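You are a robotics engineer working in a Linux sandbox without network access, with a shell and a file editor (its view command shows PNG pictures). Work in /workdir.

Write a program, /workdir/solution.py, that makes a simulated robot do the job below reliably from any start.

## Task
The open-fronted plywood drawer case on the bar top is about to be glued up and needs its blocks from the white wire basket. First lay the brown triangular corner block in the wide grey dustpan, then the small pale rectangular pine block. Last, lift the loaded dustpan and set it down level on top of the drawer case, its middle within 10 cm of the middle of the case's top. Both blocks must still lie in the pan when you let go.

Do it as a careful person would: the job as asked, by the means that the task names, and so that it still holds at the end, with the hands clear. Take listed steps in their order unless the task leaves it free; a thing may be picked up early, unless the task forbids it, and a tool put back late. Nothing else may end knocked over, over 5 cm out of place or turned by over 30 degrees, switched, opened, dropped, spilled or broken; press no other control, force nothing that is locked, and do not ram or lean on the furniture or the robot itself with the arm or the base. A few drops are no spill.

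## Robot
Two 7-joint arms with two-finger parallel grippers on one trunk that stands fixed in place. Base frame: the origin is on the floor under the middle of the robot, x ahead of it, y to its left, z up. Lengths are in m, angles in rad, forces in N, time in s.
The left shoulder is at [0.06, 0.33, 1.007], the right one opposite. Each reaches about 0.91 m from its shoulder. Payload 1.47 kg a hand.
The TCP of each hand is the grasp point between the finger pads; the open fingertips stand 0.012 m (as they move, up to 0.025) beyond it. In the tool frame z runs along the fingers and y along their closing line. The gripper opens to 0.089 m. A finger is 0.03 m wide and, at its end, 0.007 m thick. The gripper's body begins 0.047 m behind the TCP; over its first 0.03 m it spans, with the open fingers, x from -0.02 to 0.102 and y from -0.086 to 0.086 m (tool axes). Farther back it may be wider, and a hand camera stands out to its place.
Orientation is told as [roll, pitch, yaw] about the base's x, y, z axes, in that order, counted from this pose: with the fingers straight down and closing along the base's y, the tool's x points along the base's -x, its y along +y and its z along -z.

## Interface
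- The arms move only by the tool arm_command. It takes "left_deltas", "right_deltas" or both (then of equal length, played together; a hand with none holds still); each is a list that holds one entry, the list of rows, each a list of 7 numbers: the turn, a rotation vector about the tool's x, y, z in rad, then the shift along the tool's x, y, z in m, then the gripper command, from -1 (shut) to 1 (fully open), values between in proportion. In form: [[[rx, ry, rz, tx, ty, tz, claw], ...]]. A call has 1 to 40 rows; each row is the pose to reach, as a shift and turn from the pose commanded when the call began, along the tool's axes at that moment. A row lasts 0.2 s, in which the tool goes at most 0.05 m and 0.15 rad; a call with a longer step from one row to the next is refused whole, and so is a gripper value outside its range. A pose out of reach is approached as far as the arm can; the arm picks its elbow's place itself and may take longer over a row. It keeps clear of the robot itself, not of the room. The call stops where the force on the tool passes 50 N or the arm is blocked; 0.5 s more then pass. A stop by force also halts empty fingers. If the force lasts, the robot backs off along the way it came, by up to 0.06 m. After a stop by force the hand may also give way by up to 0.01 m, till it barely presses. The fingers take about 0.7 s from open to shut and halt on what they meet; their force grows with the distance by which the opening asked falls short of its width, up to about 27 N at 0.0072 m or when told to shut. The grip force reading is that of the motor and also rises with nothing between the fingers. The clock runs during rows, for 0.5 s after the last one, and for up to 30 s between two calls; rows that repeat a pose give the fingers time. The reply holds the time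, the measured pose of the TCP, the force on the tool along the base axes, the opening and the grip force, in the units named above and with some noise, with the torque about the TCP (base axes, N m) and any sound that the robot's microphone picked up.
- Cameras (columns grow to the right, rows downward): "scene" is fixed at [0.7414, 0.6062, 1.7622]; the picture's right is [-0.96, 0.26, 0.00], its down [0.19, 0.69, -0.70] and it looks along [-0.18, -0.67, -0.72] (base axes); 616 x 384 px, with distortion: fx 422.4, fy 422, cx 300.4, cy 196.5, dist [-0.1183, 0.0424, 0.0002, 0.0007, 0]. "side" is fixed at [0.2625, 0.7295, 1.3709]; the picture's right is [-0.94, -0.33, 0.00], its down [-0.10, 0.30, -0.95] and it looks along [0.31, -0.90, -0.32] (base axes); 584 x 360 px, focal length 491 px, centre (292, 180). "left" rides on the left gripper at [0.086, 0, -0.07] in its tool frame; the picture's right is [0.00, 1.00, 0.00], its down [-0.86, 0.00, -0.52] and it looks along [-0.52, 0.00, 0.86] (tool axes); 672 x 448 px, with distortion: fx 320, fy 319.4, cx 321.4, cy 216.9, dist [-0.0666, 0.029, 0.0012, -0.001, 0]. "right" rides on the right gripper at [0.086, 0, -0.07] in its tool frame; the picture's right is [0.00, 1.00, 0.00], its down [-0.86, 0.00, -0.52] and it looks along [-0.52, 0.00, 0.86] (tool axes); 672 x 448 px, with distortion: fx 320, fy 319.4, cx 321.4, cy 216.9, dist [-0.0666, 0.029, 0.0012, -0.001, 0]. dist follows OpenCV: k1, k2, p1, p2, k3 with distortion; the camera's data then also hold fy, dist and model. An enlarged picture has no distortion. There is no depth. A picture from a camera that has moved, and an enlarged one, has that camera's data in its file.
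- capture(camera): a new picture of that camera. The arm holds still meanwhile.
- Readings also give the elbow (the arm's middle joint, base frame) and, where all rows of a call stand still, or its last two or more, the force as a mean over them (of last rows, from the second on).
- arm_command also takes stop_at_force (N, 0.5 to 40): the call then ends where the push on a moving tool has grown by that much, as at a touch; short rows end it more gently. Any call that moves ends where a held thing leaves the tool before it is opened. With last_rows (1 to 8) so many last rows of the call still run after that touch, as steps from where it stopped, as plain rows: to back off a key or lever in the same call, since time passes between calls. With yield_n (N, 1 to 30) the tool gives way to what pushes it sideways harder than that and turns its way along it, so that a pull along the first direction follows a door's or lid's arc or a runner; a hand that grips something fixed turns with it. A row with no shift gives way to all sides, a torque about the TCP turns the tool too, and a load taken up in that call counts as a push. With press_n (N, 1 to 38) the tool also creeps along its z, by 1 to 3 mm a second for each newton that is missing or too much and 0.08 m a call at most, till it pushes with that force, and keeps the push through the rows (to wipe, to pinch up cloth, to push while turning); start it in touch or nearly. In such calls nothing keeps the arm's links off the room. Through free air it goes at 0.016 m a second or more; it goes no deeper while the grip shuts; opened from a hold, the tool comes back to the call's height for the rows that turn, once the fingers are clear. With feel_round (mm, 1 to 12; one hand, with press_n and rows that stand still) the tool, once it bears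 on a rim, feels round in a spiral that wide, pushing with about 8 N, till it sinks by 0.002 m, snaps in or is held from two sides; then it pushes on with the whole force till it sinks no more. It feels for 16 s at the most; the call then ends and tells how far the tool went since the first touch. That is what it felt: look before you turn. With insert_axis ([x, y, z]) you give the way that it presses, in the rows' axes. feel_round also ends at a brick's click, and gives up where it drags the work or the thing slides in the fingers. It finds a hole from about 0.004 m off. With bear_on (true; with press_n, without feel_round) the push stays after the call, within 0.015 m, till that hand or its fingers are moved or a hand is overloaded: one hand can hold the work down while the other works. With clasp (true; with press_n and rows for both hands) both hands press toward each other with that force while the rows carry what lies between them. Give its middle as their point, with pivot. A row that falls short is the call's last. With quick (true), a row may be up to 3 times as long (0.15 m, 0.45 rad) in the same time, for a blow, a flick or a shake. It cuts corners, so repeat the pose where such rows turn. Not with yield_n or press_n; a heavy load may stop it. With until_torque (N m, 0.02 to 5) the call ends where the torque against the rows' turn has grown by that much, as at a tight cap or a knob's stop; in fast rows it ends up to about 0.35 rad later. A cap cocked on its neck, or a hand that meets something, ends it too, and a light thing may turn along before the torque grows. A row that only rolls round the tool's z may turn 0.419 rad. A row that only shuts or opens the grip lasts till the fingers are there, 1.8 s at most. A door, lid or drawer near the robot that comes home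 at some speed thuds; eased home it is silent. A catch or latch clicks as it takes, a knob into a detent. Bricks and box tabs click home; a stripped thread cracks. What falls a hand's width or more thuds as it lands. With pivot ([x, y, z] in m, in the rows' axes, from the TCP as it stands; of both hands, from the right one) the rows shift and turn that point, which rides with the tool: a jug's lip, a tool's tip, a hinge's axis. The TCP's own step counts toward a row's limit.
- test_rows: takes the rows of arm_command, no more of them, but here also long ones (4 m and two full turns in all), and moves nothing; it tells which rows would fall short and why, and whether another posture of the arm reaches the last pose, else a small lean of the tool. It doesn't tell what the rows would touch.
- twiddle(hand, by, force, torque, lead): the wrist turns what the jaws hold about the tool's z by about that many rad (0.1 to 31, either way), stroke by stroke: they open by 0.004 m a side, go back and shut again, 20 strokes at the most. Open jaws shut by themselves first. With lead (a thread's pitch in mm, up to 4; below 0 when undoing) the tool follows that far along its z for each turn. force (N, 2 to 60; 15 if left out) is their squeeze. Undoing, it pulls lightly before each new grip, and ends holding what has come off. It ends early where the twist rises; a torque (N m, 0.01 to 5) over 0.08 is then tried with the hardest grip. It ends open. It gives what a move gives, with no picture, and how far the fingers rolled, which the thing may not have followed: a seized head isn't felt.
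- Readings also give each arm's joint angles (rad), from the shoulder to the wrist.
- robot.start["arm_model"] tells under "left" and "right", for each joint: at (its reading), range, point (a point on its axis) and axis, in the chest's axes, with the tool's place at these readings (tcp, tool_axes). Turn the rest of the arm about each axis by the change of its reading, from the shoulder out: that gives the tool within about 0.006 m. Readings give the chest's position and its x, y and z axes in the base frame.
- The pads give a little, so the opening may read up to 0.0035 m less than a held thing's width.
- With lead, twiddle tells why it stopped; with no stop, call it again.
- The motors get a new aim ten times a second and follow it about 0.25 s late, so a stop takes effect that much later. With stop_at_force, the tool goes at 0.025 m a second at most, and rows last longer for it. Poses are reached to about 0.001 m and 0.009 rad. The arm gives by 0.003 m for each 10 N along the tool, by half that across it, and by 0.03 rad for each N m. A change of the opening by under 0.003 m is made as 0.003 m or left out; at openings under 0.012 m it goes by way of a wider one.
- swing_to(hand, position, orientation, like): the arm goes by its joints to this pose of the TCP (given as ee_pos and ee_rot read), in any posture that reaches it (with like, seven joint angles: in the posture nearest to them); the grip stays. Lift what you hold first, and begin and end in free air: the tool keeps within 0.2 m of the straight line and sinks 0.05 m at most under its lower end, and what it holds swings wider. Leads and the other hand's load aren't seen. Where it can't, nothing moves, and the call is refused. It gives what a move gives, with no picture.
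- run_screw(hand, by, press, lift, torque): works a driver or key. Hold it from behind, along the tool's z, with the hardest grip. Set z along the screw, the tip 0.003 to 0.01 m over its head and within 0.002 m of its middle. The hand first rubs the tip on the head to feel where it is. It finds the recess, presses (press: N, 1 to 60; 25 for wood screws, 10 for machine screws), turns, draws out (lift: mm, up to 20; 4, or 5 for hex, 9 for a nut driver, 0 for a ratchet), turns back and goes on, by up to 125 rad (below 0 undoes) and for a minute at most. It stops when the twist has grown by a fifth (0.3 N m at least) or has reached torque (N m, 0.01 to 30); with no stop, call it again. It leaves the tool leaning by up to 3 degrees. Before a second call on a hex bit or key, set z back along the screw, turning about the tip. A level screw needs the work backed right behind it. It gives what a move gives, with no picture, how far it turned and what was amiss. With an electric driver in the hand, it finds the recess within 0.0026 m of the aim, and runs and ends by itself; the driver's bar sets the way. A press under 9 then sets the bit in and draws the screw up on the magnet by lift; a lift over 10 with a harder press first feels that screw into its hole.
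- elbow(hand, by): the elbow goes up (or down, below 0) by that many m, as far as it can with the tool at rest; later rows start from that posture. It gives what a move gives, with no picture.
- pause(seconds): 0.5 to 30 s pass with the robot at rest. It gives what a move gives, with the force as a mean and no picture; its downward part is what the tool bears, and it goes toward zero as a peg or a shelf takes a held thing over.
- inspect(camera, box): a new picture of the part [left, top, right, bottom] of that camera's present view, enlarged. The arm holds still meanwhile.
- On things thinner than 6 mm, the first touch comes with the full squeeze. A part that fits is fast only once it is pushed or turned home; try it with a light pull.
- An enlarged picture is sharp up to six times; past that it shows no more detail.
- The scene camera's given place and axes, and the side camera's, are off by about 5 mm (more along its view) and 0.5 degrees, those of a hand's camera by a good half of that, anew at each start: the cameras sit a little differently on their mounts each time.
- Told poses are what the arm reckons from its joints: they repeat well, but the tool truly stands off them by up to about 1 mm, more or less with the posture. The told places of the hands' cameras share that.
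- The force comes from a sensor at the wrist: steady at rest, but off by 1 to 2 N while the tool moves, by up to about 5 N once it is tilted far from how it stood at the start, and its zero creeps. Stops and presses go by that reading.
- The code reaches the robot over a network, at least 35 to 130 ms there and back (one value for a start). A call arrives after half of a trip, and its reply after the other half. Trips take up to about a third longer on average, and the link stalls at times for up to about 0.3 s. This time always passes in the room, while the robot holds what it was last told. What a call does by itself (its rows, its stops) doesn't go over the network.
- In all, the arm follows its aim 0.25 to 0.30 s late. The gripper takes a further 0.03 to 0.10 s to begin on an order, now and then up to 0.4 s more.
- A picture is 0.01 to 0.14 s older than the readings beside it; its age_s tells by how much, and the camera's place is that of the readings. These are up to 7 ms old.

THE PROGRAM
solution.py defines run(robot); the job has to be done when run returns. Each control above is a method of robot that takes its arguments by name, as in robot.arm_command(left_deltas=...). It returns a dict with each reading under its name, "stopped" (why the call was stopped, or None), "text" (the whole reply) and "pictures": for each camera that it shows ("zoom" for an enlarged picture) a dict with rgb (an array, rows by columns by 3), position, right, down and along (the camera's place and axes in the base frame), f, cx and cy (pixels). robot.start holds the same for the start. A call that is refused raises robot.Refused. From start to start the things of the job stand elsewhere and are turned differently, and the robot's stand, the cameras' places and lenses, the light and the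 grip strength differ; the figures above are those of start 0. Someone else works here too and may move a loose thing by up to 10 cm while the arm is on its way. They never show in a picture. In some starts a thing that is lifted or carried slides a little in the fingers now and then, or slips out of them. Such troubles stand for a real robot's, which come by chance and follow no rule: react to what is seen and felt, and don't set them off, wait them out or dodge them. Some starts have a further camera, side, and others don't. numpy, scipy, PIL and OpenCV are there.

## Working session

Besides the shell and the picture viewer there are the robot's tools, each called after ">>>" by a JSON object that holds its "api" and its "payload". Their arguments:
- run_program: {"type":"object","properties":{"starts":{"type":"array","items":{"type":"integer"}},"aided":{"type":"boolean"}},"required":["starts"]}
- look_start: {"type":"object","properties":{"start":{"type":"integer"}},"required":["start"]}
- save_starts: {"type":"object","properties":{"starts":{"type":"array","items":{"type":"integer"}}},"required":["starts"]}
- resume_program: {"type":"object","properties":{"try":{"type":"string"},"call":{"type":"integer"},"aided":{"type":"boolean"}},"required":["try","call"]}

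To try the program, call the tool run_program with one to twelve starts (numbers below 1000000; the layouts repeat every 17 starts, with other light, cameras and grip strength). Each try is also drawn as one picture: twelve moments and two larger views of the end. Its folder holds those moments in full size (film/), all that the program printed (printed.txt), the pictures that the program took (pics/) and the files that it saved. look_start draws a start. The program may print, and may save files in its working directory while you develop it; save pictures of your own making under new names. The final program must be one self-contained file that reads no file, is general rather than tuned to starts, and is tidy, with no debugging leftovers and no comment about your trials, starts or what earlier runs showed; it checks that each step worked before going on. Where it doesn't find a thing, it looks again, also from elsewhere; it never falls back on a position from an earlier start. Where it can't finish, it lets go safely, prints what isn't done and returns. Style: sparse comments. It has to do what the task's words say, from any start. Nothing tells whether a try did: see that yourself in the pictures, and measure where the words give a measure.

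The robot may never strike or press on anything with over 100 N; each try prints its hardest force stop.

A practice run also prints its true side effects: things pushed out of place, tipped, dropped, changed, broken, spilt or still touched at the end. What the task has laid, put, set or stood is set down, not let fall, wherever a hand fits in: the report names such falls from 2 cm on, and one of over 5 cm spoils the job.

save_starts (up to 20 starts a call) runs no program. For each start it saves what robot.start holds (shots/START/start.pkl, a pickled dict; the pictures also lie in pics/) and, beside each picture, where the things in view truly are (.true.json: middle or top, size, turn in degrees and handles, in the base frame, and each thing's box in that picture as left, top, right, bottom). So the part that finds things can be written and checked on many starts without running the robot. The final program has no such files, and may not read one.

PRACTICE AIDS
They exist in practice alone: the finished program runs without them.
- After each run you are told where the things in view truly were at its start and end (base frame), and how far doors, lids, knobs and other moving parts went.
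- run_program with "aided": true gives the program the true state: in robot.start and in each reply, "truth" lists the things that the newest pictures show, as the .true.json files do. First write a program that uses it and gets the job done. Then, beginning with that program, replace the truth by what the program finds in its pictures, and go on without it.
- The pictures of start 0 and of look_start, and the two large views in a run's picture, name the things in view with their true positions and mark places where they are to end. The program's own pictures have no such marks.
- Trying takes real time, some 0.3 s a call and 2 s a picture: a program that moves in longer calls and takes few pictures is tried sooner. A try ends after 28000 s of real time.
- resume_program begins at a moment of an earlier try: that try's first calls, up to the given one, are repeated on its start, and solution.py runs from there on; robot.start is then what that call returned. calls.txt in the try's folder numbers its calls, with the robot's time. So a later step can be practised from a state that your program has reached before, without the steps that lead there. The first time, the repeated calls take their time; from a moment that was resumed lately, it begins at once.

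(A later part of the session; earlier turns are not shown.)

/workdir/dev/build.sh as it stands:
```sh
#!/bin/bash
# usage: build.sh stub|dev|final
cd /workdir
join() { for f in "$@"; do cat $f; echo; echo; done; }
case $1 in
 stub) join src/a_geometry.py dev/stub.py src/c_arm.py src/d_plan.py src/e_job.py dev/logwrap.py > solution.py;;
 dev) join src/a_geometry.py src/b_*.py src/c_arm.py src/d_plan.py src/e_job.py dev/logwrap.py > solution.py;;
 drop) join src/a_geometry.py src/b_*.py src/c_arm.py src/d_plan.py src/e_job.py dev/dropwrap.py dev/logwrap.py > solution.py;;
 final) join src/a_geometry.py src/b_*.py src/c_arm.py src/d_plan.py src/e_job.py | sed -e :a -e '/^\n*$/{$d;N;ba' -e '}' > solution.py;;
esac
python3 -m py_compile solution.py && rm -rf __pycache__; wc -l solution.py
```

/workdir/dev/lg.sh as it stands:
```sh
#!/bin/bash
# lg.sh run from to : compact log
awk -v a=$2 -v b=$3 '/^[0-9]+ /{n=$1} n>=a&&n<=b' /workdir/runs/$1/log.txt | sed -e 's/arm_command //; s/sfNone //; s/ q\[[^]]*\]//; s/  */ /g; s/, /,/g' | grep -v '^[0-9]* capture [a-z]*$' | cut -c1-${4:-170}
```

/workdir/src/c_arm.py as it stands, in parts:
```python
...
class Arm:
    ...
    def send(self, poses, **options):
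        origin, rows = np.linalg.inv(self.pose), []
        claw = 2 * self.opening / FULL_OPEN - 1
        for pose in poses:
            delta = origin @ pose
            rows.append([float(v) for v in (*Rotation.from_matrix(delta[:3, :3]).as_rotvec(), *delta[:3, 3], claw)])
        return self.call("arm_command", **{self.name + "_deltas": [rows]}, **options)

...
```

>>> {"api": "run_program", "payload": {"starts": [102,103,89,82,99], "aided": true}}

```text
start 102: the program ran to its end; ended at 851 s after 376 calls; force stops 2, the hardest at 50 N; side effects: none; picture: runs/042_start102/film.png
truly, at the start (base frame, m): corner block middle [0.55, 0.09, 0.92], turned -90.0 degrees; dustpan middle [0.523, -0.42, 0.927], turned 74.0 degrees; pine block middle [0.55, 0.23, 0.91], turned 0.0 degrees; plywood drawer case middle [0.867, -0.101, 0.965], turned 93.0 degrees; freezer basket middle [0.55, 0.16, 0.98], turned 0.0 degrees; heavy program button middle [0.4, -0.058, 0.815], slid to -0.0 (shut 0.0, open 0.002); normal program button middle [0.4, -0.081, 0.815], slid to -0.0 (shut 0.0, open 0.002); eco program button middle [0.4, -0.105, 0.815], slid to -0.0 (shut 0.0, open 0.002); glass program button middle [0.4, -0.128, 0.815], slid to -0.0 (shut 0.0, open 0.002); rapid program button middle [0.4, -0.152, 0.815], slid to -0.0 (shut 0.0, open 0.002); tape hook middle [0.583, 0.388, 0.917], slid to -0.0 (shut 0.0, open 0.6)
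truly, at the end (base frame, m): corner block middle [0.895, -0.123, 1.059], turned 81.0 degrees; dustpan middle [0.812, -0.103, 1.068], turned 3.0 degrees; pine block middle [0.913, -0.053, 1.05], turned -83.0 degrees; plywood drawer case middle [0.867, -0.101, 0.965], turned 93.0 degrees; freezer basket middle [0.55, 0.16, 0.98], turned 0.0 degrees
truly, parts that move: heavy program button slides from 0 (shut) to 2 (open) mm: -0 at the start, -0 to -0 on the way, -0 at the end; normal program button slides from 0 (shut) to 2 (open) mm: -0 at the start, -0 to -0 on the way, -0 at the end; eco program button slides from 0 (shut) to 2 (open) mm: -0 at the start, -0 to -0 on the way, -0 at the end; glass program button slides from 0 (shut) to 2 (open) mm: -0 at the start, -0 to -0 on the way, -0 at the end; rapid program button slides from 0 (shut) to 2 (open) mm: -0 at the start, -0 to -0 on the way, -0 at the end; tape hook slides from 0 (shut) to 600 (open) mm: -0 at the start, -0 to -0 on the way, -0 at the end; started nail slides from 0 (shut) to 20 (open) mm: 20 at the start, 20 to 20 on the way, 20 at the end; tape measure lock slides from 0 (shut) to 13 (open) mm: 0 at the start, 0 to 0 on the way, 0 at the end
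[12] carry dustpan
[50] Setback: the corner block has moved.
[81] Setback: the corner block slipped out of the fingers.
[98] drag corner block
[108] Setback: the right arm did not arrive (stopped in row 1 (right hand): the force on the tool passed its limit at 50 N (the readings are from after the stop); the commanded pose is now the measured one).
[118] drag corner block
[146] drag corner block
[166] drag corner block
[186] drag corner block
[217] Setback: the corner block slipped out of the fingers.
[227] drag corner block
[333] Setback: the dustpan slipped out of the fingers.
[376] Done: both blocks lie in the pan, which stands on the middle of the case.

start 103: the program ran to its end; ended at 229 s after 134 calls; force stops 0; side effects: none; picture: runs/042_start103/film.png
truly, at the start (base frame, m): corner block middle [0.4, -0.06, 0.92], turned -90.0 degrees; dustpan middle [0.417, -0.456, 0.927], turned -80.0 degrees; pine block middle [0.4, 0.08, 0.91], turned 0.0 degrees; plywood drawer case middle [0.815, -0.454, 0.965], turned -93.0 degrees; freezer basket middle [0.4, 0.01, 0.98], turned 0.0 degrees; tape hook middle [0.433, 0.238, 0.917], slid to -0.0 (shut 0.0, open 0.6); tape measure lock middle [0.48, 0.234, 0.917], slid to 0.0 (shut 0.0, open 0.013); heavy program button middle [0.25, -0.208, 0.815], slid to -0.0 (shut 0.0, open 0.002); normal program button middle [0.25, -0.232, 0.815], slid to -0.0 (shut 0.0, open 0.002); tape measure middle [0.468, 0.281, 0.917], turned -90.0 degrees; eco program button middle [0.25, -0.255, 0.815], slid to -0.0 (shut 0.0, open 0.002)
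truly, at the end (base frame, m): corner block middle [0.83, -0.412, 1.059], turned -78.0 degrees; dustpan middle [0.763, -0.445, 1.068], turned -3.0 degrees; pine block middle [0.806, -0.489, 1.049], turned 57.0 degrees; plywood drawer case middle [0.815, -0.454, 0.965], turned -93.0 degrees; started screw middle [0.743, -0.259, 1.051], slid to 0.0001 (shut 0.0, open 0.016); tape hook middle [0.433, 0.238, 0.917], slid to -0.0 (shut 0.0, open 0.6); tape measure middle [0.468, 0.281, 0.917], turned -90.0 degrees; tape measure lock middle [0.48, 0.234, 0.917], slid to 0.0 (shut 0.0, open 0.013)
truly, parts that move: tape hook slides from 0 (shut) to 600 (open) mm: -0 at the start, -0 to -0 on the way, -0 at the end; tape measure lock slides from 0 (shut) to 13 (open) mm: 0 at the start, 0 to 0 on the way, 0 at the end; heavy program button slides from 0 (shut) to 2 (open) mm: -0 at the start, -0 to -0 on the way, -0 at the end; normal program button slides from 0 (shut) to 2 (open) mm: -0 at the start, -0 to -0 on the way, -0 at the end; eco program button slides from 0 (shut) to 2 (open) mm: -0 at the start, -0 to -0 on the way, -0 at the end; started screw slides from 0 (shut) to 16 (open) mm: 0.1 at the start, 0.1 to 0.1 on the way, 0.1 at the end; half driven screw slides from 0 (shut) to 16 (open) mm: 9.7 at the start, 9.7 to 9.7 on the way, 9.7 at the end; misplaced screw slides from 0 (shut) to 16 (open) mm: 16 at the start, 16 to 16 on the way, 16 at the end
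[13] carry dustpan
[134] Done: both blocks lie in the pan, which stands on the middle of the case.

start 89: the program ran to its end; ended at 176 s after 106 calls; force stops 0; side effects: none; picture: runs/042_start89/film.png
truly, at the start (base frame, m): corner block middle [0.45, 0.49, 0.92], turned -90.0 degrees; dustpan middle [0.426, 0.069, 0.927], turned -2.0 degrees; pine block middle [0.45, 0.63, 0.91], turned 0.0 degrees; plywood drawer case middle [0.825, 0.171, 0.965], turned 94.0 degrees; freezer basket middle [0.45, 0.56, 0.98], turned 0.0 degrees; dishwasher start button middle [0.3, 0.08, 0.819], slid to -0.0 (shut 0.0, open 0.002); heavy program button middle [0.3, 0.342, 0.815], slid to -0.0 (shut 0.0, open 0.002); normal program button middle [0.3, 0.318, 0.815], slid to -0.0 (shut 0.0, open 0.002); eco program button middle [0.3, 0.295, 0.815], slid to -0.0 (shut 0.0, open 0.002); cancel button middle [0.3, 0.175, 0.815], slid to -0.0 (shut 0.0, open 0.002); glass program button middle [0.3, 0.271, 0.815], slid to -0.0 (shut 0.0, open 0.002); rapid program button middle [0.3, 0.248, 0.815], slid to -0.0 (shut 0.0, open 0.002); rinse program button middle [0.3, 0.224, 0.815], slid to -0.0 (shut 0.0, open 0.002)
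truly, at the end (base frame, m): corner block middle [0.801, 0.218, 1.059], turned 169.0 degrees; dustpan middle [0.773, 0.171, 1.067], turned 5.0 degrees; pine block middle [0.832, 0.12, 1.049], turned -9.0 degrees; plywood drawer case middle [0.825, 0.171, 0.965], turned 94.0 degrees
truly, parts that move: dishwasher start button slides from 0 (shut) to 2 (open) mm: -0 at the start, -0 to -0 on the way, -0 at the end; heavy program button slides from 0 (shut) to 2 (open) mm: -0 at the start, -0 to -0 on the way, -0 at the end; normal program button slides from 0 (shut) to 2 (open) mm: -0 at the start, -0 to -0 on the way, -0 at the end; eco program button slides from 0 (shut) to 2 (open) mm: -0 at the start, -0 to -0 on the way, -0 at the end; cancel button slides from 0 (shut) to 2 (open) mm: -0 at the start, -0 to -0 on the way, -0 at the end; glass program button slides from 0 (shut) to 2 (open) mm: -0 at the start, -0 to -0 on the way, -0 at the end; rapid program button slides from 0 (shut) to 2 (open) mm: -0 at the start, -0 to -0 on the way, -0 at the end; rinse program button slides from 0 (shut) to 2 (open) mm: -0 at the start, -0 to -0 on the way, -0 at the end
[106] Done: both blocks lie in the pan, which stands on the middle of the case.

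start 82: the program ran to its end; ended at 287 s after 155 calls; force stops 0; side effects: none; picture: runs/042_start82/film.png
truly, at the start (base frame, m): corner block middle [0.55, 0.19, 0.92], turned -90.0 degrees; dustpan middle [0.533, -0.248, 0.927], turned -65.0 degrees; pine block middle [0.55, 0.33, 0.91], turned 0.0 degrees; plywood drawer case middle [0.888, -0.223, 0.965], turned 95.0 degrees; freezer basket middle [0.55, 0.26, 0.98], turned 0.0 degrees; heavy program button middle [0.4, 0.042, 0.815], slid to -0.0 (shut 0.0, open 0.002); normal program button middle [0.4, 0.018, 0.815], slid to -0.0 (shut 0.0, open 0.002); eco program button middle [0.4, -0.005, 0.815], slid to -0.0 (shut 0.0, open 0.002); glass program button middle [0.4, -0.029, 0.815], slid to -0.0 (shut 0.0, open 0.002); rapid program button middle [0.4, -0.052, 0.815], slid to -0.0 (shut 0.0, open 0.002); rinse program button middle [0.4, -0.076, 0.815], slid to -0.0 (shut 0.0, open 0.002)
truly, at the end (base frame, m): corner block middle [0.873, -0.268, 1.089], turned 125.0 degrees; dustpan middle [0.836, -0.225, 1.068], turned 5.0 degrees; pine block middle [0.873, -0.177, 1.049], turned -56.0 degrees; plywood drawer case middle [0.888, -0.223, 0.965], turned 95.0 degrees; freezer basket middle [0.55, 0.26, 0.98], turned 0.0 degrees
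truly, parts that move: heavy program button slides from 0 (shut) to 2 (open) mm: -0 at the start, -0 to -0 on the way, -0 at the end; normal program button slides from 0 (shut) to 2 (open) mm: -0 at the start, -0 to -0 on the way, -0 at the end; eco program button slides from 0 (shut) to 2 (open) mm: -0 at the start, -0 to -0 on the way, -0 at the end; glass program button slides from 0 (shut) to 2 (open) mm: -0 at the start, -0 to -0 on the way, -0 at the end; rapid program button slides from 0 (shut) to 2 (open) mm: -0 at the start, -0 to -0 on the way, -0 at the end; rinse program button slides from 0 (shut) to 2 (open) mm: -0 at the start, -0 to -0 on the way, -0 at the end; started nail slides from 0 (shut) to 20 (open) mm: 20 at the start, 20 to 20 on the way, 20 at the end; dishwasher door turns from 0 (shut) to 88 (open) degrees: 0 at the start, 0 to 0 on the way, 0 at the end
[12] carry dustpan
[53] Setback: the corner block slipped out of the fingers.
[80] Setback: the corner block slipped out of the fingers.
[155] Done: both blocks lie in the pan, which stands on the middle of the case.

start 99: the program ran to its end; ended at 323 s after 170 calls; force stops 0; side effects: none; picture: runs/042_start99/film.png
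truly, at the start (base frame, m): corner block middle [0.55, 0.19, 0.92], turned -90.0 degrees; dustpan middle [0.533, -0.248, 0.927], turned -65.0 degrees; pine block middle [0.55, 0.33, 0.91], turned 0.0 degrees; plywood drawer case middle [0.888, -0.223, 0.965], turned 95.0 degrees; freezer basket middle [0.55, 0.26, 0.98], turned 0.0 degrees; dishwasher start button middle [0.4, -0.22, 0.819], slid to -0.0 (shut 0.0, open 0.002); heavy program button middle [0.4, 0.042, 0.815], slid to -0.0 (shut 0.0, open 0.002); cancel button middle [0.4, -0.125, 0.815], slid to -0.0 (shut 0.0, open 0.002); normal program button middle [0.4, 0.018, 0.815], slid to -0.0 (shut 0.0, open 0.002); eco program button middle [0.4, -0.005, 0.815], slid to -0.0 (shut 0.0, open 0.002); rinse program button middle [0.4, -0.076, 0.815], slid to -0.0 (shut 0.0, open 0.002)
truly, at the end (base frame, m): corner block middle [0.894, -0.19, 1.059], turned 105.0 degrees; dustpan middle [0.834, -0.227, 1.068], turned 5.0 degrees; pine block middle [0.892, -0.294, 1.049], turned -10.0 degrees; plywood drawer case middle [0.888, -0.223, 0.965], turned 95.0 degrees; freezer basket middle [0.55, 0.26, 0.98], turned 0.0 degrees
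truly, parts that move: dishwasher start button slides from 0 (shut) to 2 (open) mm: -0 at the start, -0 to -0 on the way, -0 at the end; heavy program button slides from 0 (shut) to 2 (open) mm: -0 at the start, -0 to -0 on the way, -0 at the end; cancel button slides from 0 (shut) to 2 (open) mm: -0 at the start, -0 to -0 on the way, -0 at the end; normal program button slides from 0 (shut) to 2 (open) mm: -0 at the start, -0 to -0 on the way, -0 at the end; eco program button slides from 0 (shut) to 2 (open) mm: -0 at the start, -0 to -0 on the way, -0 at the end; rinse program button slides from 0 (shut) to 2 (open) mm: -0 at the start, -0 to -0 on the way, -0 at the end; started nail slides from 0 (shut) to 20 (open) mm: 20 at the start, 20 to 20 on the way, 20 at the end; tape hook slides from 0 (shut) to 600 (open) mm: -0 at the start, -0 to -0 on the way, -0 at the end
[12] carry dustpan
[23] Setback: the dustpan slipped out of the fingers.
[33] carry dustpan
[75] Setback: the corner block slipped out of the fingers.
[129] Setback: the dustpan slipped out of the fingers.
[170] Done: both blocks lie in the pan, which stands on the middle of the case.
```

```bash
cd /workdir; dev/build.sh final; cp solution.py dev/final_043.py; dev/lg.sh 042_start102 50 125 230 | grep -v '? .*find_near'
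```

```text
1326 solution.py
### Setback: the corner block has moved.
51 left n5 t106.8 p[0.5251,0.1124,1.1701] r[-3. 24. 43.] e1.26 gap0.0887 F[-0.5,0.5,-0.3] T[-0.07,-0.08,0.04] 
52 swing_to left n0 t108.6 p[0.4871,0.282,1.2905] r[ -1. 41. 112.] e1.30 gap0.0887 F[-0.8,0.2,-0.1] T[-0.03,-0.12,0.06] 
53 swing_to left n0 t110.3 p[0.4496,0.4507,1.4098] r[ 0. 57. -180.] e1.28 gap0.0887 F[-0.4,-0.2,0.0] T[0.02,-0.06,0.04] 
54 swing_to right n0 t112.0 p[0.45,-0.4498,1.4098] r[ -0. 57. 180.] e1.28 gap0.0887 F[0.0,0.5,0.2] T[-0.02,0.06,-0.04] 
57 right n4 t113.7 p[0.4295,-0.4506,1.3602] r[ -0. 32. 180.] e1.30 gap0.0887 F[0.0,0.0,0.1] T[0.01,0.03,0.0] 
58 left n4 t115.3 p[0.4306,0.4496,1.3593] r[ 0. 31. -180.] e1.30 gap0.0887 F[-0.5,0.2,-0.1] T[-0.03,-0.07,-0.01] 
 ? 17 find drawer case v4 q0.51 s3.29 at [0.866,-0.1,0.965] yaw93 st0 lean0 err -1,+1,-0 +0.4deg 0.2s
 ? 18 find basket v4 q0.71 s2.36 at [0.55,0.162,0.972] yaw-0 st0 lean0 err +0,+2,+0 -0.1deg 0.3s
 ? 19 find dustpan v4 q0.25 s2.69 at [0.522,-0.181,0.918] yaw89 st0 lean0 err +0,+9,+0 +0.3deg 2.1s
 ? 20 find corner block v4 q0.58 s1.83 at [0.564,0.17,0.92] yaw-89 st0 lean0 err +0,+3,+0 -0.7deg 0.2s
 ? 21 find pine block v4 q0.65 s1.70 at [0.546,0.234,0.91] yaw-0 st0 lean0 err -4,+4,+0 -0.2deg 0.3s
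61 swing_to left n0 t120.8 p[0.4499,0.14,1.4101] r[ -0. 57. 180.] e1.29 gap0.0887 F[-0.3,-0.5,0.2] T[0.04,0.0,0.06] 
62 swing_to right n0 t123.2 p[0.4495,-0.1391,1.4099] r[ -0. 57. 180.] e1.29 gap0.0887 F[-0.2,0.4,0.4] T[-0.02,0.08,-0.06] 
65 right n4 t124.8 p[0.4304,-0.1406,1.36] r[ 0. 31. -180.] e1.30 gap0.0887 F[0.4,0.5,0.0] T[-0.04,0.08,-0.04] 
66 left n4 t126.4 p[0.4304,0.1396,1.3594] r[ 0. 31. -180.] e1.30 gap0.0887 F[-0.4,-0.3,-0.1] T[0.05,-0.08,0.03] 
 ? 22 find dustpan v8 q0.39 s6.19 at [0.522,-0.188,0.918] yaw89 st0 lean0 err +0,+1,+0 -0.1deg 4.6s
### load corner block left cost 8.80 grip [-0.025 -0.025 0.043] [135. 20. 0.] open 0.089 goal [ 0.555 -0.198 0.898] 179 () {}
69 swing_to right n0 t134.4 p[0.4196,-0.5598,1.3805] r[ 0. 57. -145.] e1.30 gap0.0887 F[-0.1,0.6,0.1] T[-0.03,0.04,-0.07] 
70 swing_to left n0 t135.9 p[0.5558,0.1785,1.1808] r[ -0. 20. -134.] e1.29 gap0.0887 F[-0.3,0.0,-0.4] T[0.0,-0.06,-0.02] 
71 left n2 t137.2 p[0.5549,0.1766,1.1128] r[ 0. 20. -134.] e1.30 gap0.0887 F[-0.3,0.2,-0.4] T[-0.02,-0.06,-0.03] 
73 left n22 sf5 t142.4 p[0.5561,0.1759,1.0053] r[ 0. 20. -134.] e1.30 gap0.0887 F[-0.2,0.1,0.2] T[-0.02,-0.03,-0.02] 
75 left n1 t143.5 p[0.5557,0.1749,1.004] r[ 0. 20. -133.] e1.30 gap0.0887 F[-0.2,0.0,0.3] T[-0.02,-0.02,-0.01] 
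76 left n12 sf5 t146.5 p[0.556,0.1753,0.9438] r[ -0. 20. -134.] e1.29 gap0.0887 F[-0.6,0.2,0.3] T[-0.04,-0.07,-0.03] 
77 left n1 t148.3 p[0.5559,0.1752,0.9441] r[ -0. 20. -134.] e1.29 gap0.0707 F[-0.4,0.1,0.4] T[-0.02,-0.05,-0.02] 
78 left n3 t149.6 p[0.556,0.1756,0.964] r[ -0. 20. -134.] e1.29 gap0.0707 F[-0.4,0.2,-1.2] T[-0.02,-0.05,-0.04] 
 ~ corner block [0.581,0.151,0.94] yaw -88.0 tilt 0 z [0.921,0.959]
79 left n6 t151.4 p[0.5553,0.1751,1.1121] r[ -0. 20. -134.] e1.30 gap0.0707 F[-0.4,0.3,-0.9] T[-0.04,-0.06,-0.03] 
 ~ corner block [0.581,0.15,1.088] yaw -88.0 tilt 0 z [1.069,1.107]
80 left n2 t152.6 p[0.5556,0.1747,1.1818] r[ -0. 20. -134.] e1.29 gap0.0707 F[-0.5,0.1,-0.8] T[-0.02,-0.05,-0.03] 
 ~ corner block [0.581,0.15,1.158] yaw -88.0 tilt 0 z [1.139,1.177]
81 left n15 t155.7 p[0.574,-0.0698,1.176] r[ -1. 30. 161.] e1.28 gap0.0 F[-0.5,0.0,0.2] T[0.0,-0.05,0.01] stopped in row 11 (left hand): the held thing left the tool; the commanded pose is now the |heard: thud
 ~ corner block [0.58,-0.093,0.919] yaw 136.0 tilt 176 z [0.895,0.943]
### Setback: the corner block slipped out of the fingers.
82 swing_to left n0 t158.2 p[0.4502,0.1387,1.4099] r[ 0. 57. -180.] e1.29 gap0.0 F[-0.6,-0.2,0.1] T[0.02,-0.03,0.03] 
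83 left n1 t160.7 p[0.4497,0.1401,1.4098] r[ 0. 57. -180.] e1.29 gap0.0887 F[-0.5,-0.2,0.1] T[0.01,-0.03,0.02] 
84 swing_to right n0 t163.8 p[0.4494,-0.14,1.4101] r[ 0. 57. -180.] e1.29 gap0.0887 F[0.1,0.5,0.2] T[-0.01,0.06,-0.05] 
87 left n4 t165.5 p[0.4298,0.1398,1.3608] r[ -0. 32. 180.] e1.30 gap0.0887 F[-0.6,0.0,0.5] T[0.01,-0.05,-0.01] 
88 right n4 t166.9 p[0.4304,-0.1396,1.3607] r[ -0. 32. 180.] e1.30 gap0.0887 F[-0.3,0.1,0.1] T[-0.01,0.02,0.0] 
 ? 25 find drawer case v4 q0.48 s3.69 at [0.866,-0.099,0.965] yaw93 st0 lean0 err -1,+2,-0 +0.2deg 0.3s
 ? 26 find basket v4 q0.80 s3.60 at [0.551,0.161,0.972] yaw0 st0 lean0 err +1,+1,+0 +0.0deg 0.3s
 ? 27 find dustpan v4 q0.46 s2.84 at [0.522,-0.187,0.918] yaw89 st0 lean0 err -0,+2,+0 -0.1deg 0.4s
 ? 28 find corner block v4 q0.43 s3.54 at [0.578,-0.113,0.917] yaw46 st0 lean0 TRUE [0.58,-0.092,0.919] tilt 175 9.2s
 ? 29 find pine block v4 q0.59 s3.57 at [0.548,0.231,0.91] yaw-0 st0 lean0 err -2,+1,+0 -0.4deg 0.3s
91 swing_to right n0 t178.5 p[0.4503,-0.2599,1.4098] r[ 0. 57. -180.] e1.27 gap0.0887 F[0.1,0.2,-0.1] T[0.01,0.06,-0.02] 
92 swing_to left n0 t180.0 p[0.4495,0.2594,1.4098] r[ -0. 57. 180.] e1.27 gap0.0887 F[-0.6,-0.3,0.1] T[0.02,-0.03,0.03] 
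95 left n4 t181.8 p[0.4306,0.2605,1.3602] r[ 0. 32. -180.] e1.30 gap0.0887 F[-0.4,0.1,-0.1] T[0.0,-0.07,-0.01] 
96 right n4 t183.3 p[0.4291,-0.2602,1.3604] r[ 0. 32. -180.] e1.29 gap0.0887 F[-0.2,0.2,0.7] T[-0.02,0.07,-0.03] 
 ? 30 find corner block v8 q0.43 s7.41 at [0.579,-0.113,0.917] yaw46 st0 lean0 TRUE [0.58,-0.092,0.919] tilt 175 17.5s
### drag corner block right cost 0.52 grip [-0.017 -0.017 0.062] [-31. -0. 0.] open 0.000 goal [ 0.591 -0.111 0.898] 46 () {}
99 swing_to left n0 t204.4 p[0.4202,0.5603,1.3798] r[ -0. 57. 145.] e1.30 gap0.0887 F[-1.1,0.1,0.1] T[0.0,-0.08,0.08] 
100 swing_to right n0 t206.9 p[0.5778,-0.1132,1.1713] r[ -1. 6. -165.] e1.27 gap0.0887 F[0.0,0.3,0.5] T[-0.04,0.01,-0.01] 
101 right n3 t208.9 p[0.579,-0.1126,1.0554] r[ 0. 0. -165.] e1.27 gap0.0 F[0.1,0.3,0.1] T[-0.04,0.04,-0.01] 
103 right n8 sf5 t211.4 p[0.5821,-0.1149,1.02] r[ 0. 0. -165.] e1.27 gap0.0 F[0.0,0.3,0.2] T[-0.04,0.01,0.0] 
105 right n1 t212.4 p[0.5831,-0.1143,1.0197] r[ 0. 0. -165.] e1.27 gap0.0 F[-0.1,0.2,0.3] T[-0.04,-0.02,0.0] 
106 right n14 sf3 t215.7 p[0.5831,-0.1133,0.9646] r[ 0. 0. -165.] e1.27 gap0.0 F[0.1,0.6,1.0] T[-0.07,0.01,0.0] stopped in row 13 (right hand): the force on the tool changed by as much as was asked; the 
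 ~ corner block [0.58,-0.091,0.919] yaw 137.0 tilt 175 z [0.893,0.944]
107 right n17 t219.8 p[0.5945,-0.1325,0.9639] r[ 0. 0. -165.] e1.27 gap0.0 F[-0.2,-0.3,1.2] T[0.02,-0.04,0.0] stopped in row 17 (right hand): the force on the tool passed its limit at 50 N (the readin |stops so far: 1,the hardest 
 ~ corner block [0.581,-0.084,0.921] yaw 139.0 tilt 180 z [0.901,0.94]
108 right n7 t220.4 p[0.5947,-0.1327,0.9647] r[ 0. -0. -165.] e1.26 gap0.0 F[-0.1,0.1,1.7] T[-0.04,-0.03,0.0] stopped in row 1 (right hand): the force on the tool passed its limit at 50 N (the reading |stops so far: 2,the hardest 
 ~ corner block [0.584,-0.081,0.921] yaw 138.0 tilt 179 z [0.901,0.941]
 ~ dustpan [0.522,-0.249,0.927] yaw 89.0 tilt 0 z [0.895,0.959]
### Setback: the right arm did not arrive (stopped in row 1 (right hand): the force on the tool passed its limit at 50 N (the readings are from after the stop); the commanded pose is now the measured one).
109 right n6 t222.2 p[0.5941,-0.1326,1.1684] r[ -1. 6. -165.] e1.26 gap0.0 F[0.1,0.2,-0.2] T[-0.03,0.03,0.0] |stops so far: 2,the hardest at 50 N
 ~ corner block [0.584,-0.077,0.915] yaw 139.0 tilt 171 z [0.884,0.945]
110 swing_to right n0 t224.2 p[0.45,-0.2599,1.41] r[ 0. 57. -180.] e1.27 gap0.0 F[0.1,0.4,0.4] T[-0.01,0.11,-0.05] |stops so far: 2,the hardest at 50 N
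111 right n1 t225.6 p[0.4501,-0.2596,1.4103] r[ 0. 57. -180.] e1.27 gap0.0887 F[0.1,0.5,0.2] T[-0.02,0.08,-0.06] |stops so far: 2,the hardest at 50 N
112 swing_to left n0 t228.5 p[0.4498,0.2601,1.4103] r[ 0. 57. -180.] e1.27 gap0.0887 F[-0.5,0.0,0.2] T[0.01,-0.01,0.01] |stops so far: 2,the hardest at 50 N
115 left n4 t230.3 p[0.43,0.2599,1.3595] r[ -0. 32. 180.] e1.29 gap0.0887 F[-0.3,0.0,0.1] T[0.0,-0.03,-0.01] |stops so far: 2,the hardest at 50 N
116 right n4 t231.7 p[0.4289,-0.2596,1.361] r[ -0. 32. -180.] e1.29 gap0.0887 F[-0.5,0.2,0.8] T[0.0,0.06,0.0] |stops so far: 2,the hardest at 50 N
 ? 33 find drawer case v4 q0.48 s3.60 at [0.866,-0.099,0.965] yaw93 st0 lean0 err -1,+2,-0 +0.3deg 0.3s
 ? 34 find basket v4 q0.77 s3.04 at [0.551,0.161,0.972] yaw-0 st0 lean0 err +1,+1,+0 -0.1deg 0.3s
 ? 35 find dustpan v4 q0.45 s2.62 at [0.523,-0.185,0.918] yaw89 st0 lean0 err +0,+2,+0 +0.3deg 0.4s
 ? 36 find corner block v4 q0.39 s3.74 at [0.589,-0.1,0.917] yaw49 st0 lean0 TRUE [0.584,-0.077,0.915] tilt 171 8.8s
 ? 37 find pine block v4 q0.55 s4.20 at [0.548,0.231,0.91] yaw0 st0 lean0 err -2,+1,+0 +0.0deg 7.2s
### drag corner block right cost 1.44 grip [-0.017 -0.017 0.062] [-94. -0. 0.] open 0.000 goal [ 0.535 -0.106 0.898] 49 () {}
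119 swing_to left n0 t252.4 p[0.4203,0.5606,1.3797] r[ 0. 57. 146.] e1.30 gap0.0887 F[-0.9,0.1,0.0] T[-0.01,-0.07,0.06] |stops so far: 2,the hardest at 50 N
120 swing_to right n0 t255.0 p[0.588,-0.0998,1.1708] r[ -8. 3. 135.] e1.27 gap0.0887 F[0.1,0.2,0.3] T[-0.03,0.03,-0.01] |stops so far: 2,the hardest at 50 N
121 right n3 t257.1 p[0.5893,-0.0994,1.056] r[ -0. -0. 135.] e1.26 gap0.0 F[-0.1,0.2,0.3] T[-0.04,-0.01,0.0] |stops so far: 2,the hardest at 50 N
123 right n8 sf5 t259.5 p[0.5882,-0.0996,1.02] r[ 0. 0. 133.] e1.26 gap0.0 F[0.2,0.0,0.3] T[-0.01,0.04,0.0] |stops so far: 2,the hardest at 50 N
125 right n1 t260.6 p[0.5874,-0.0992,1.0174] r[ -0. -0. 133.] e1.26 gap0.0 F[0.0,0.1,0.2] T[-0.02,0.0,-0.01] |stops so far: 2,the hardest at 50 N
```

View /workdir/runs/042_start102/film.png

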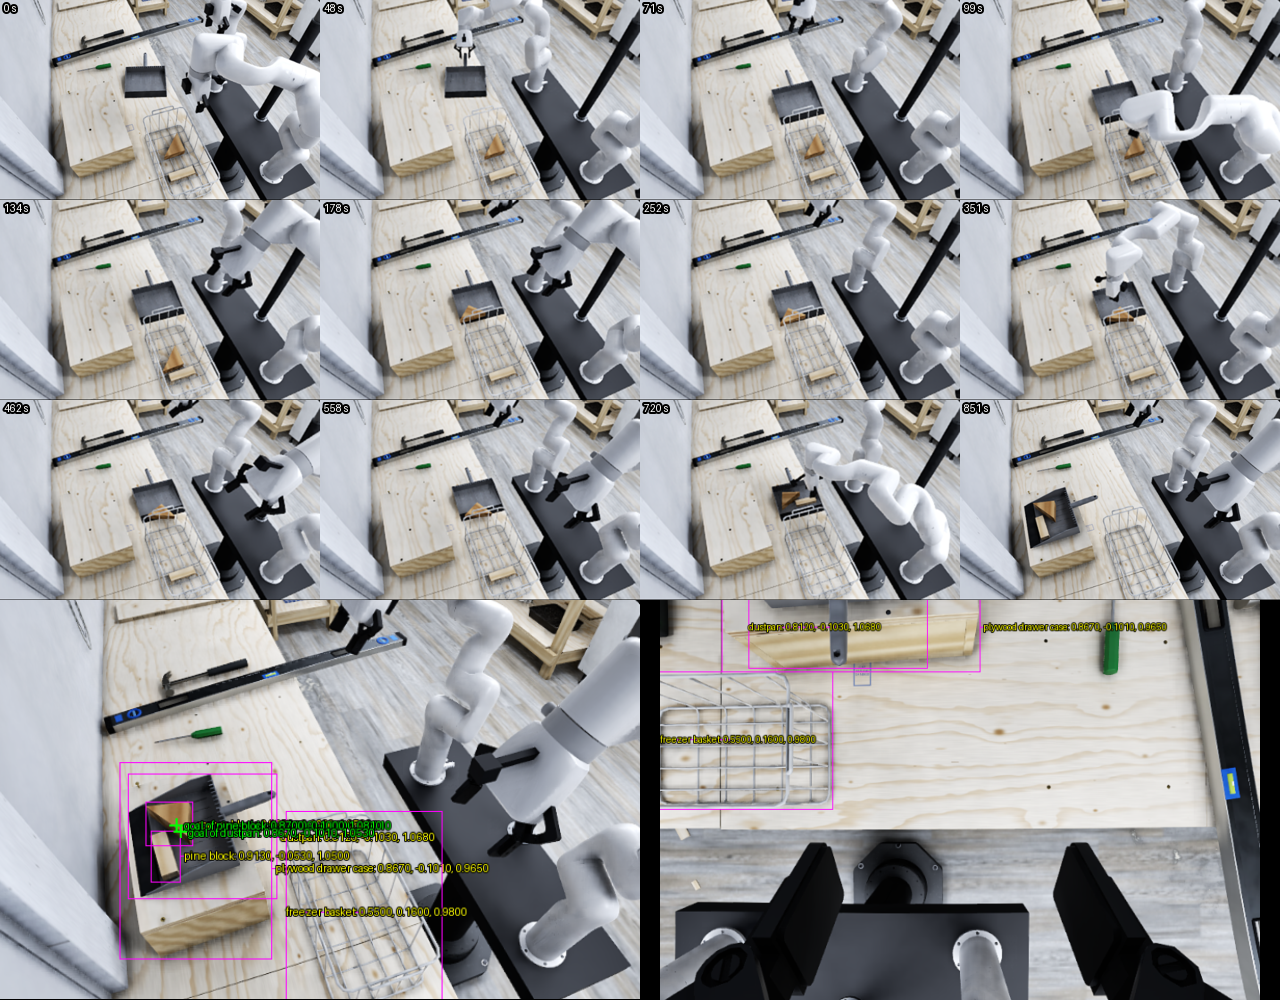

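```bash
cd /workdir; dev/lg.sh 042_start102 125 262 200 | grep -E '###|~|sf3|n1[0-9] t|n2[0-9] t|find corner' | sed 's/|stops so far.*//; s/ e1\.[0-9]*//' | cut -c1-170
```

```text
126 right n15 sf3 t263.9 p[0.5874,-0.0985,0.9638] r[ -0. 0. 133.] gap0.0 F[-0.1,0.6,1.2] T[-0.05,-0.02,0.0] stopped in row 14 (right hand): the force on the tool changed 
127 right n26 t269.8 p[0.536,-0.1282,0.9649] r[ -1. 0. 133.] gap0.0 F[2.1,0.6,6.5] T[0.01,0.0,-0.03] 
 ~ corner block [0.556,-0.078,0.922] yaw 123.0 tilt 179 z [0.902,0.942]
 ~ dustpan [0.521,-0.246,0.927] yaw 89.0 tilt 0 z [0.895,0.959]
 ~ corner block [0.555,-0.075,0.915] yaw 123.0 tilt 171 z [0.886,0.945]
 ? 43 find corner block v4 q0.40 s3.72 at [0.552,-0.1,0.917] yaw33 st0 lean0 TRUE [0.555,-0.075,0.915] tilt 171 10.2s
 ? 45 find corner block v8 q0.46 s7.35 at [0.551,-0.097,0.914] yaw32 st0 lean0 TRUE [0.555,-0.075,0.915] tilt 171 20.1s
### drag corner block right cost 1.37 grip [-0.017 -0.017 0.062] [-77. -0. 0.] open 0.000 goal [ 0.556 -0.114 0.895] 32 () {}
154 right n15 sf3 t344.4 p[0.5515,-0.0963,0.964] r[ 0. 0. 134.] gap0.0 F[-0.2,0.3,1.1] T[-0.05,0.01,0.0] stopped in row 13 (right hand): the force on the tool changed by 
155 right n21 t349.3 p[0.5508,-0.1371,0.9621] r[ 0. -0. 133.] gap0.0 F[0.6,-0.3,4.4] T[-0.02,-0.08,-0.02] 
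 ~ corner block [0.545,-0.076,0.919] yaw 125.0 tilt 180 z [0.9,0.938]
 ~ dustpan [0.519,-0.245,0.927] yaw 90.0 tilt 0 z [0.895,0.959]
 ~ corner block [0.548,-0.069,0.916] yaw 117.0 tilt 173 z [0.89,0.943]
 ~ dustpan [0.518,-0.242,0.927] yaw 90.0 tilt 0 z [0.895,0.959]
 ? 51 find corner block v4 q0.45 s3.52 at [0.542,-0.09,0.914] yaw28 st0 lean0 TRUE [0.548,-0.069,0.916] tilt 173 9.2s
### drag corner block right cost 1.70 grip [-0.016 -0.015 0.063] [-13. -0. 12.] open 0.000 goal [ 0.548 -0.107 0.895] 28 () {}
174 right n15 sf3 t394.2 p[0.5433,-0.0893,0.9627] r[ -12. -0. -166.] gap0.0 F[0.4,0.6,1.1] T[-0.05,0.04,0.01] stopped in row 14 (right hand): the force on the tool change
175 right n21 t399.0 p[0.5434,-0.1305,0.9634] r[ -12. -0. -166.] gap0.0 F[0.8,-1.0,5.3] T[-0.17,-0.23,-0.04] 
 ~ corner block [0.536,-0.072,0.923] yaw 116.0 tilt 177 z [0.901,0.946]
 ~ dustpan [0.515,-0.246,0.927] yaw 90.0 tilt 0 z [0.895,0.959]
 ~ corner block [0.536,-0.068,0.916] yaw 115.0 tilt 173 z [0.888,0.944]
 ? 58 find corner block v4 q0.38 s3.49 at [0.528,-0.089,0.914] yaw26 st0 lean0 TRUE [0.536,-0.068,0.916] tilt 173 9.7s
### drag corner block right cost 1.53 grip [-0.016 -0.015 0.063] [-11. -0. 12.] open 0.000 goal [ 0.535 -0.092 0.895] 26 () {}
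194 right n15 sf3 t447.3 p[0.5283,-0.0893,0.9626] r[ -12. 0. -166.] gap0.0 F[0.1,0.4,0.5] T[-0.07,0.01,0.0] stopped in row 14 (right hand): the force on the tool changed 
195 right n17 t451.4 p[0.5281,-0.1125,0.9635] r[ -12. 0. -166.] gap0.0 F[0.1,3.1,5.2] T[-0.03,0.08,-0.03] 
 ~ corner block [0.537,-0.084,0.916] yaw 115.0 tilt 174 z [0.89,0.942]
 ~ dustpan [0.515,-0.262,0.927] yaw 90.0 tilt 0 z [0.895,0.959]
 ? 65 find corner block v4 q0.41 s3.74 at [0.529,-0.105,0.914] yaw25 st0 lean0 TRUE [0.537,-0.084,0.916] tilt 173 9.7s
### load corner block right cost 8.67 grip [-0.025 -0.025 0.025] [-45. -20. -0.] open 0.083 goal [ 0.554 -0.19 0.898] 75 () {}
 ~ corner block [0.536,-0.083,0.919] yaw 115.0 tilt 177 z [0.897,0.941]
 ~ corner block [0.536,-0.083,0.939] yaw 115.0 tilt 178 z [0.918,0.96]
 ~ corner block [0.54,-0.072,0.914] yaw 126.0 tilt 172 z [0.886,0.942]
### Setback: the corner block slipped out of the fingers.
 ? 72 find corner block v4 q0.47 s3.65 at [0.536,-0.095,0.914] yaw36 st0 lean0 TRUE [0.54,-0.072,0.914] tilt 172 11.4s
### drag corner block right cost 1.50 grip [-0.012 -0.016 0.063] [-81. -0. 6.] open 0.000 goal [ 0.54 -0.111 0.895] 36 () {}
235 right n14 sf3 t540.5 p[0.5407,-0.0924,0.9614] r[ -6. 0. 133.] gap0.0 F[0.3,0.8,0.6] T[-0.09,0.02,0.0] stopped in row 13 (right hand): the force on the tool changed by
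236 right n21 t545.3 p[0.5408,-0.1318,0.9649] r[ -6. 0. 134.] gap0.0 F[-1.8,1.3,7.4] T[-0.18,-0.04,-0.01] 
 ~ corner block [0.547,-0.1,0.918] yaw 123.0 tilt 175 z [0.893,0.942]
 ~ dustpan [0.514,-0.272,0.927] yaw 89.0 tilt 0 z [0.895,0.959]
 ~ corner block [0.548,-0.099,0.915] yaw 122.0 tilt 171 z [0.886,0.945]
 ? 79 find corner block v4 q0.38 s3.84 at [0.546,-0.124,0.914] yaw33 st0 lean0 TRUE [0.548,-0.099,0.915] tilt 171 10.8s
 ? 81 find corner block v8 q0.39 s7.00 at [0.544,-0.121,0.914] yaw32 st0 lean0 TRUE [0.548,-0.099,0.915] tilt 171 21.2s
### load corner block right cost 6.26 grip [-0.025 -0.025 0.024] [-45. -10. 0.] open 0.089 goal [ 0.554 -0.204 0.898] 74 () {}
```

```bash
cd /workdir; for r in 042_start82 042_start99; do echo == $r; sed -e 's/arm_command //; s/sfNone //; s/ q\[[^]]*\]//; s/  */ /g; s/, /,/g;s/ e1\.[0-9]*//' runs/$r/log.txt | grep -v capture | grep -B8 'corner block slipped' | cut -c1-190; done
```

```text
== 042_start82
50 left n3 t102.9 p[0.5253,0.2158,0.9454] r[ 0. -10. -135.] gap0.071 F[0.4,0.3,-0.8] T[-0.06,0.06,-0.01] 
 ~ corner block [0.55,0.19,0.94] yaw -90.0 tilt 0 z [0.92,0.959]
51 left n7 t104.9 p[0.5248,0.2158,1.1111] r[ 0. -10. -135.] gap0.071 F[0.5,0.3,-1.2] T[-0.05,0.08,0.0] 
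 ~ corner block [0.55,0.191,1.105] yaw -90.0 tilt 0 z [1.086,1.125]
52 left n2 t106.0 p[0.5247,0.216,1.1814] r[ 0. -10. -135.] gap0.071 F[0.6,0.4,-1.4] T[-0.07,0.08,0.0] 
 ~ corner block [0.55,0.191,1.176] yaw -90.0 tilt 0 z [1.156,1.195]
53 left n23 t109.7 p[0.515,0.0254,1.1746] r[-11. -4. 119.] gap0.0172 F[-0.3,-0.5,0.3] T[0.06,-0.04,0.0] stopped in row 16 (left hand): the held thing left the tool; the commanded pose is now
 ~ corner block [0.628,-0.172,0.947] yaw -108.0 tilt 85 z [0.895,0.998]
### Setback: the corner block slipped out of the fingers.
--
 ~ corner block [0.485,-0.156,1.174] yaw 127.0 tilt 90 z [1.123,1.224]
77 right n2 t158.1 p[0.484,-0.1702,1.1975] r[ 0. 20. 115.] gap0.0378 F[0.2,-0.2,-1.0] T[0.02,0.04,-0.02] 
 ~ corner block [0.477,-0.156,1.174] yaw 115.0 tilt 90 z [1.123,1.224]
78 right n2 t159.1 p[0.4839,-0.1705,1.1282] r[ -0. 20. 115.] gap0.0378 F[0.4,0.0,-0.7] T[0.01,0.06,-0.02] 
 ~ corner block [0.477,-0.156,1.104] yaw 115.0 tilt 90 z [1.054,1.155]
 ? 22 find_near dustpan v1 q0.68 s0.62 at [0.51,-0.113,0.918] yaw-5 st0 lean0 err +1,-0,+0 +0.4deg 0.1s
80 right n21 sf5 t163.8 p[0.484,-0.169,1.0327] r[ -0. 20. 115.] gap0.0 F[0.6,0.2,0.0] T[-0.02,0.07,-0.03] stopped in row 20 (right hand): the held thing left the tool; the commanded pose is 
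 ~ corner block [0.476,-0.155,0.949] yaw 115.0 tilt 90 z [0.898,0.999]
### Setback: the corner block slipped out of the fingers.
== 042_start99
72 left n7 t153.2 p[0.5253,0.2179,1.1121] r[ 0. -10. -135.] gap0.0708 F[0.2,-0.1,-1.4] T[0.0,0.04,-0.01] 
 ~ corner block [0.549,0.191,1.108] yaw -90.0 tilt 0 z [1.089,1.127]
73 left n2 t154.2 p[0.5259,0.2181,1.1818] r[ 0. -10. -135.] gap0.0708 F[0.2,0.1,-1.6] T[-0.03,0.05,0.0] 
 ~ corner block [0.549,0.191,1.178] yaw -90.0 tilt 0 z [1.158,1.197]
74 left n23 t159.5 p[0.5109,-0.0642,1.1702] r[-14. -8. 71.] gap0.0708 F[0.1,0.1,-0.9] T[-0.01,0.0,0.0] 
 ~ corner block [0.481,-0.05,1.157] yaw 113.0 tilt 14 z [1.122,1.193]
75 left n2 t160.9 p[0.511,-0.0877,1.1704] r[-14. -8. 57.] gap0.0 F[0.0,0.1,0.0] T[-0.02,0.01,0.0] stopped in row 2 (left hand): the held thing left the tool; the commanded pose is now the |h
 ~ corner block [0.506,-0.081,0.918] yaw 95.0 tilt 0 z [0.898,0.937]
### Setback: the corner block slipped out of the fingers.
```

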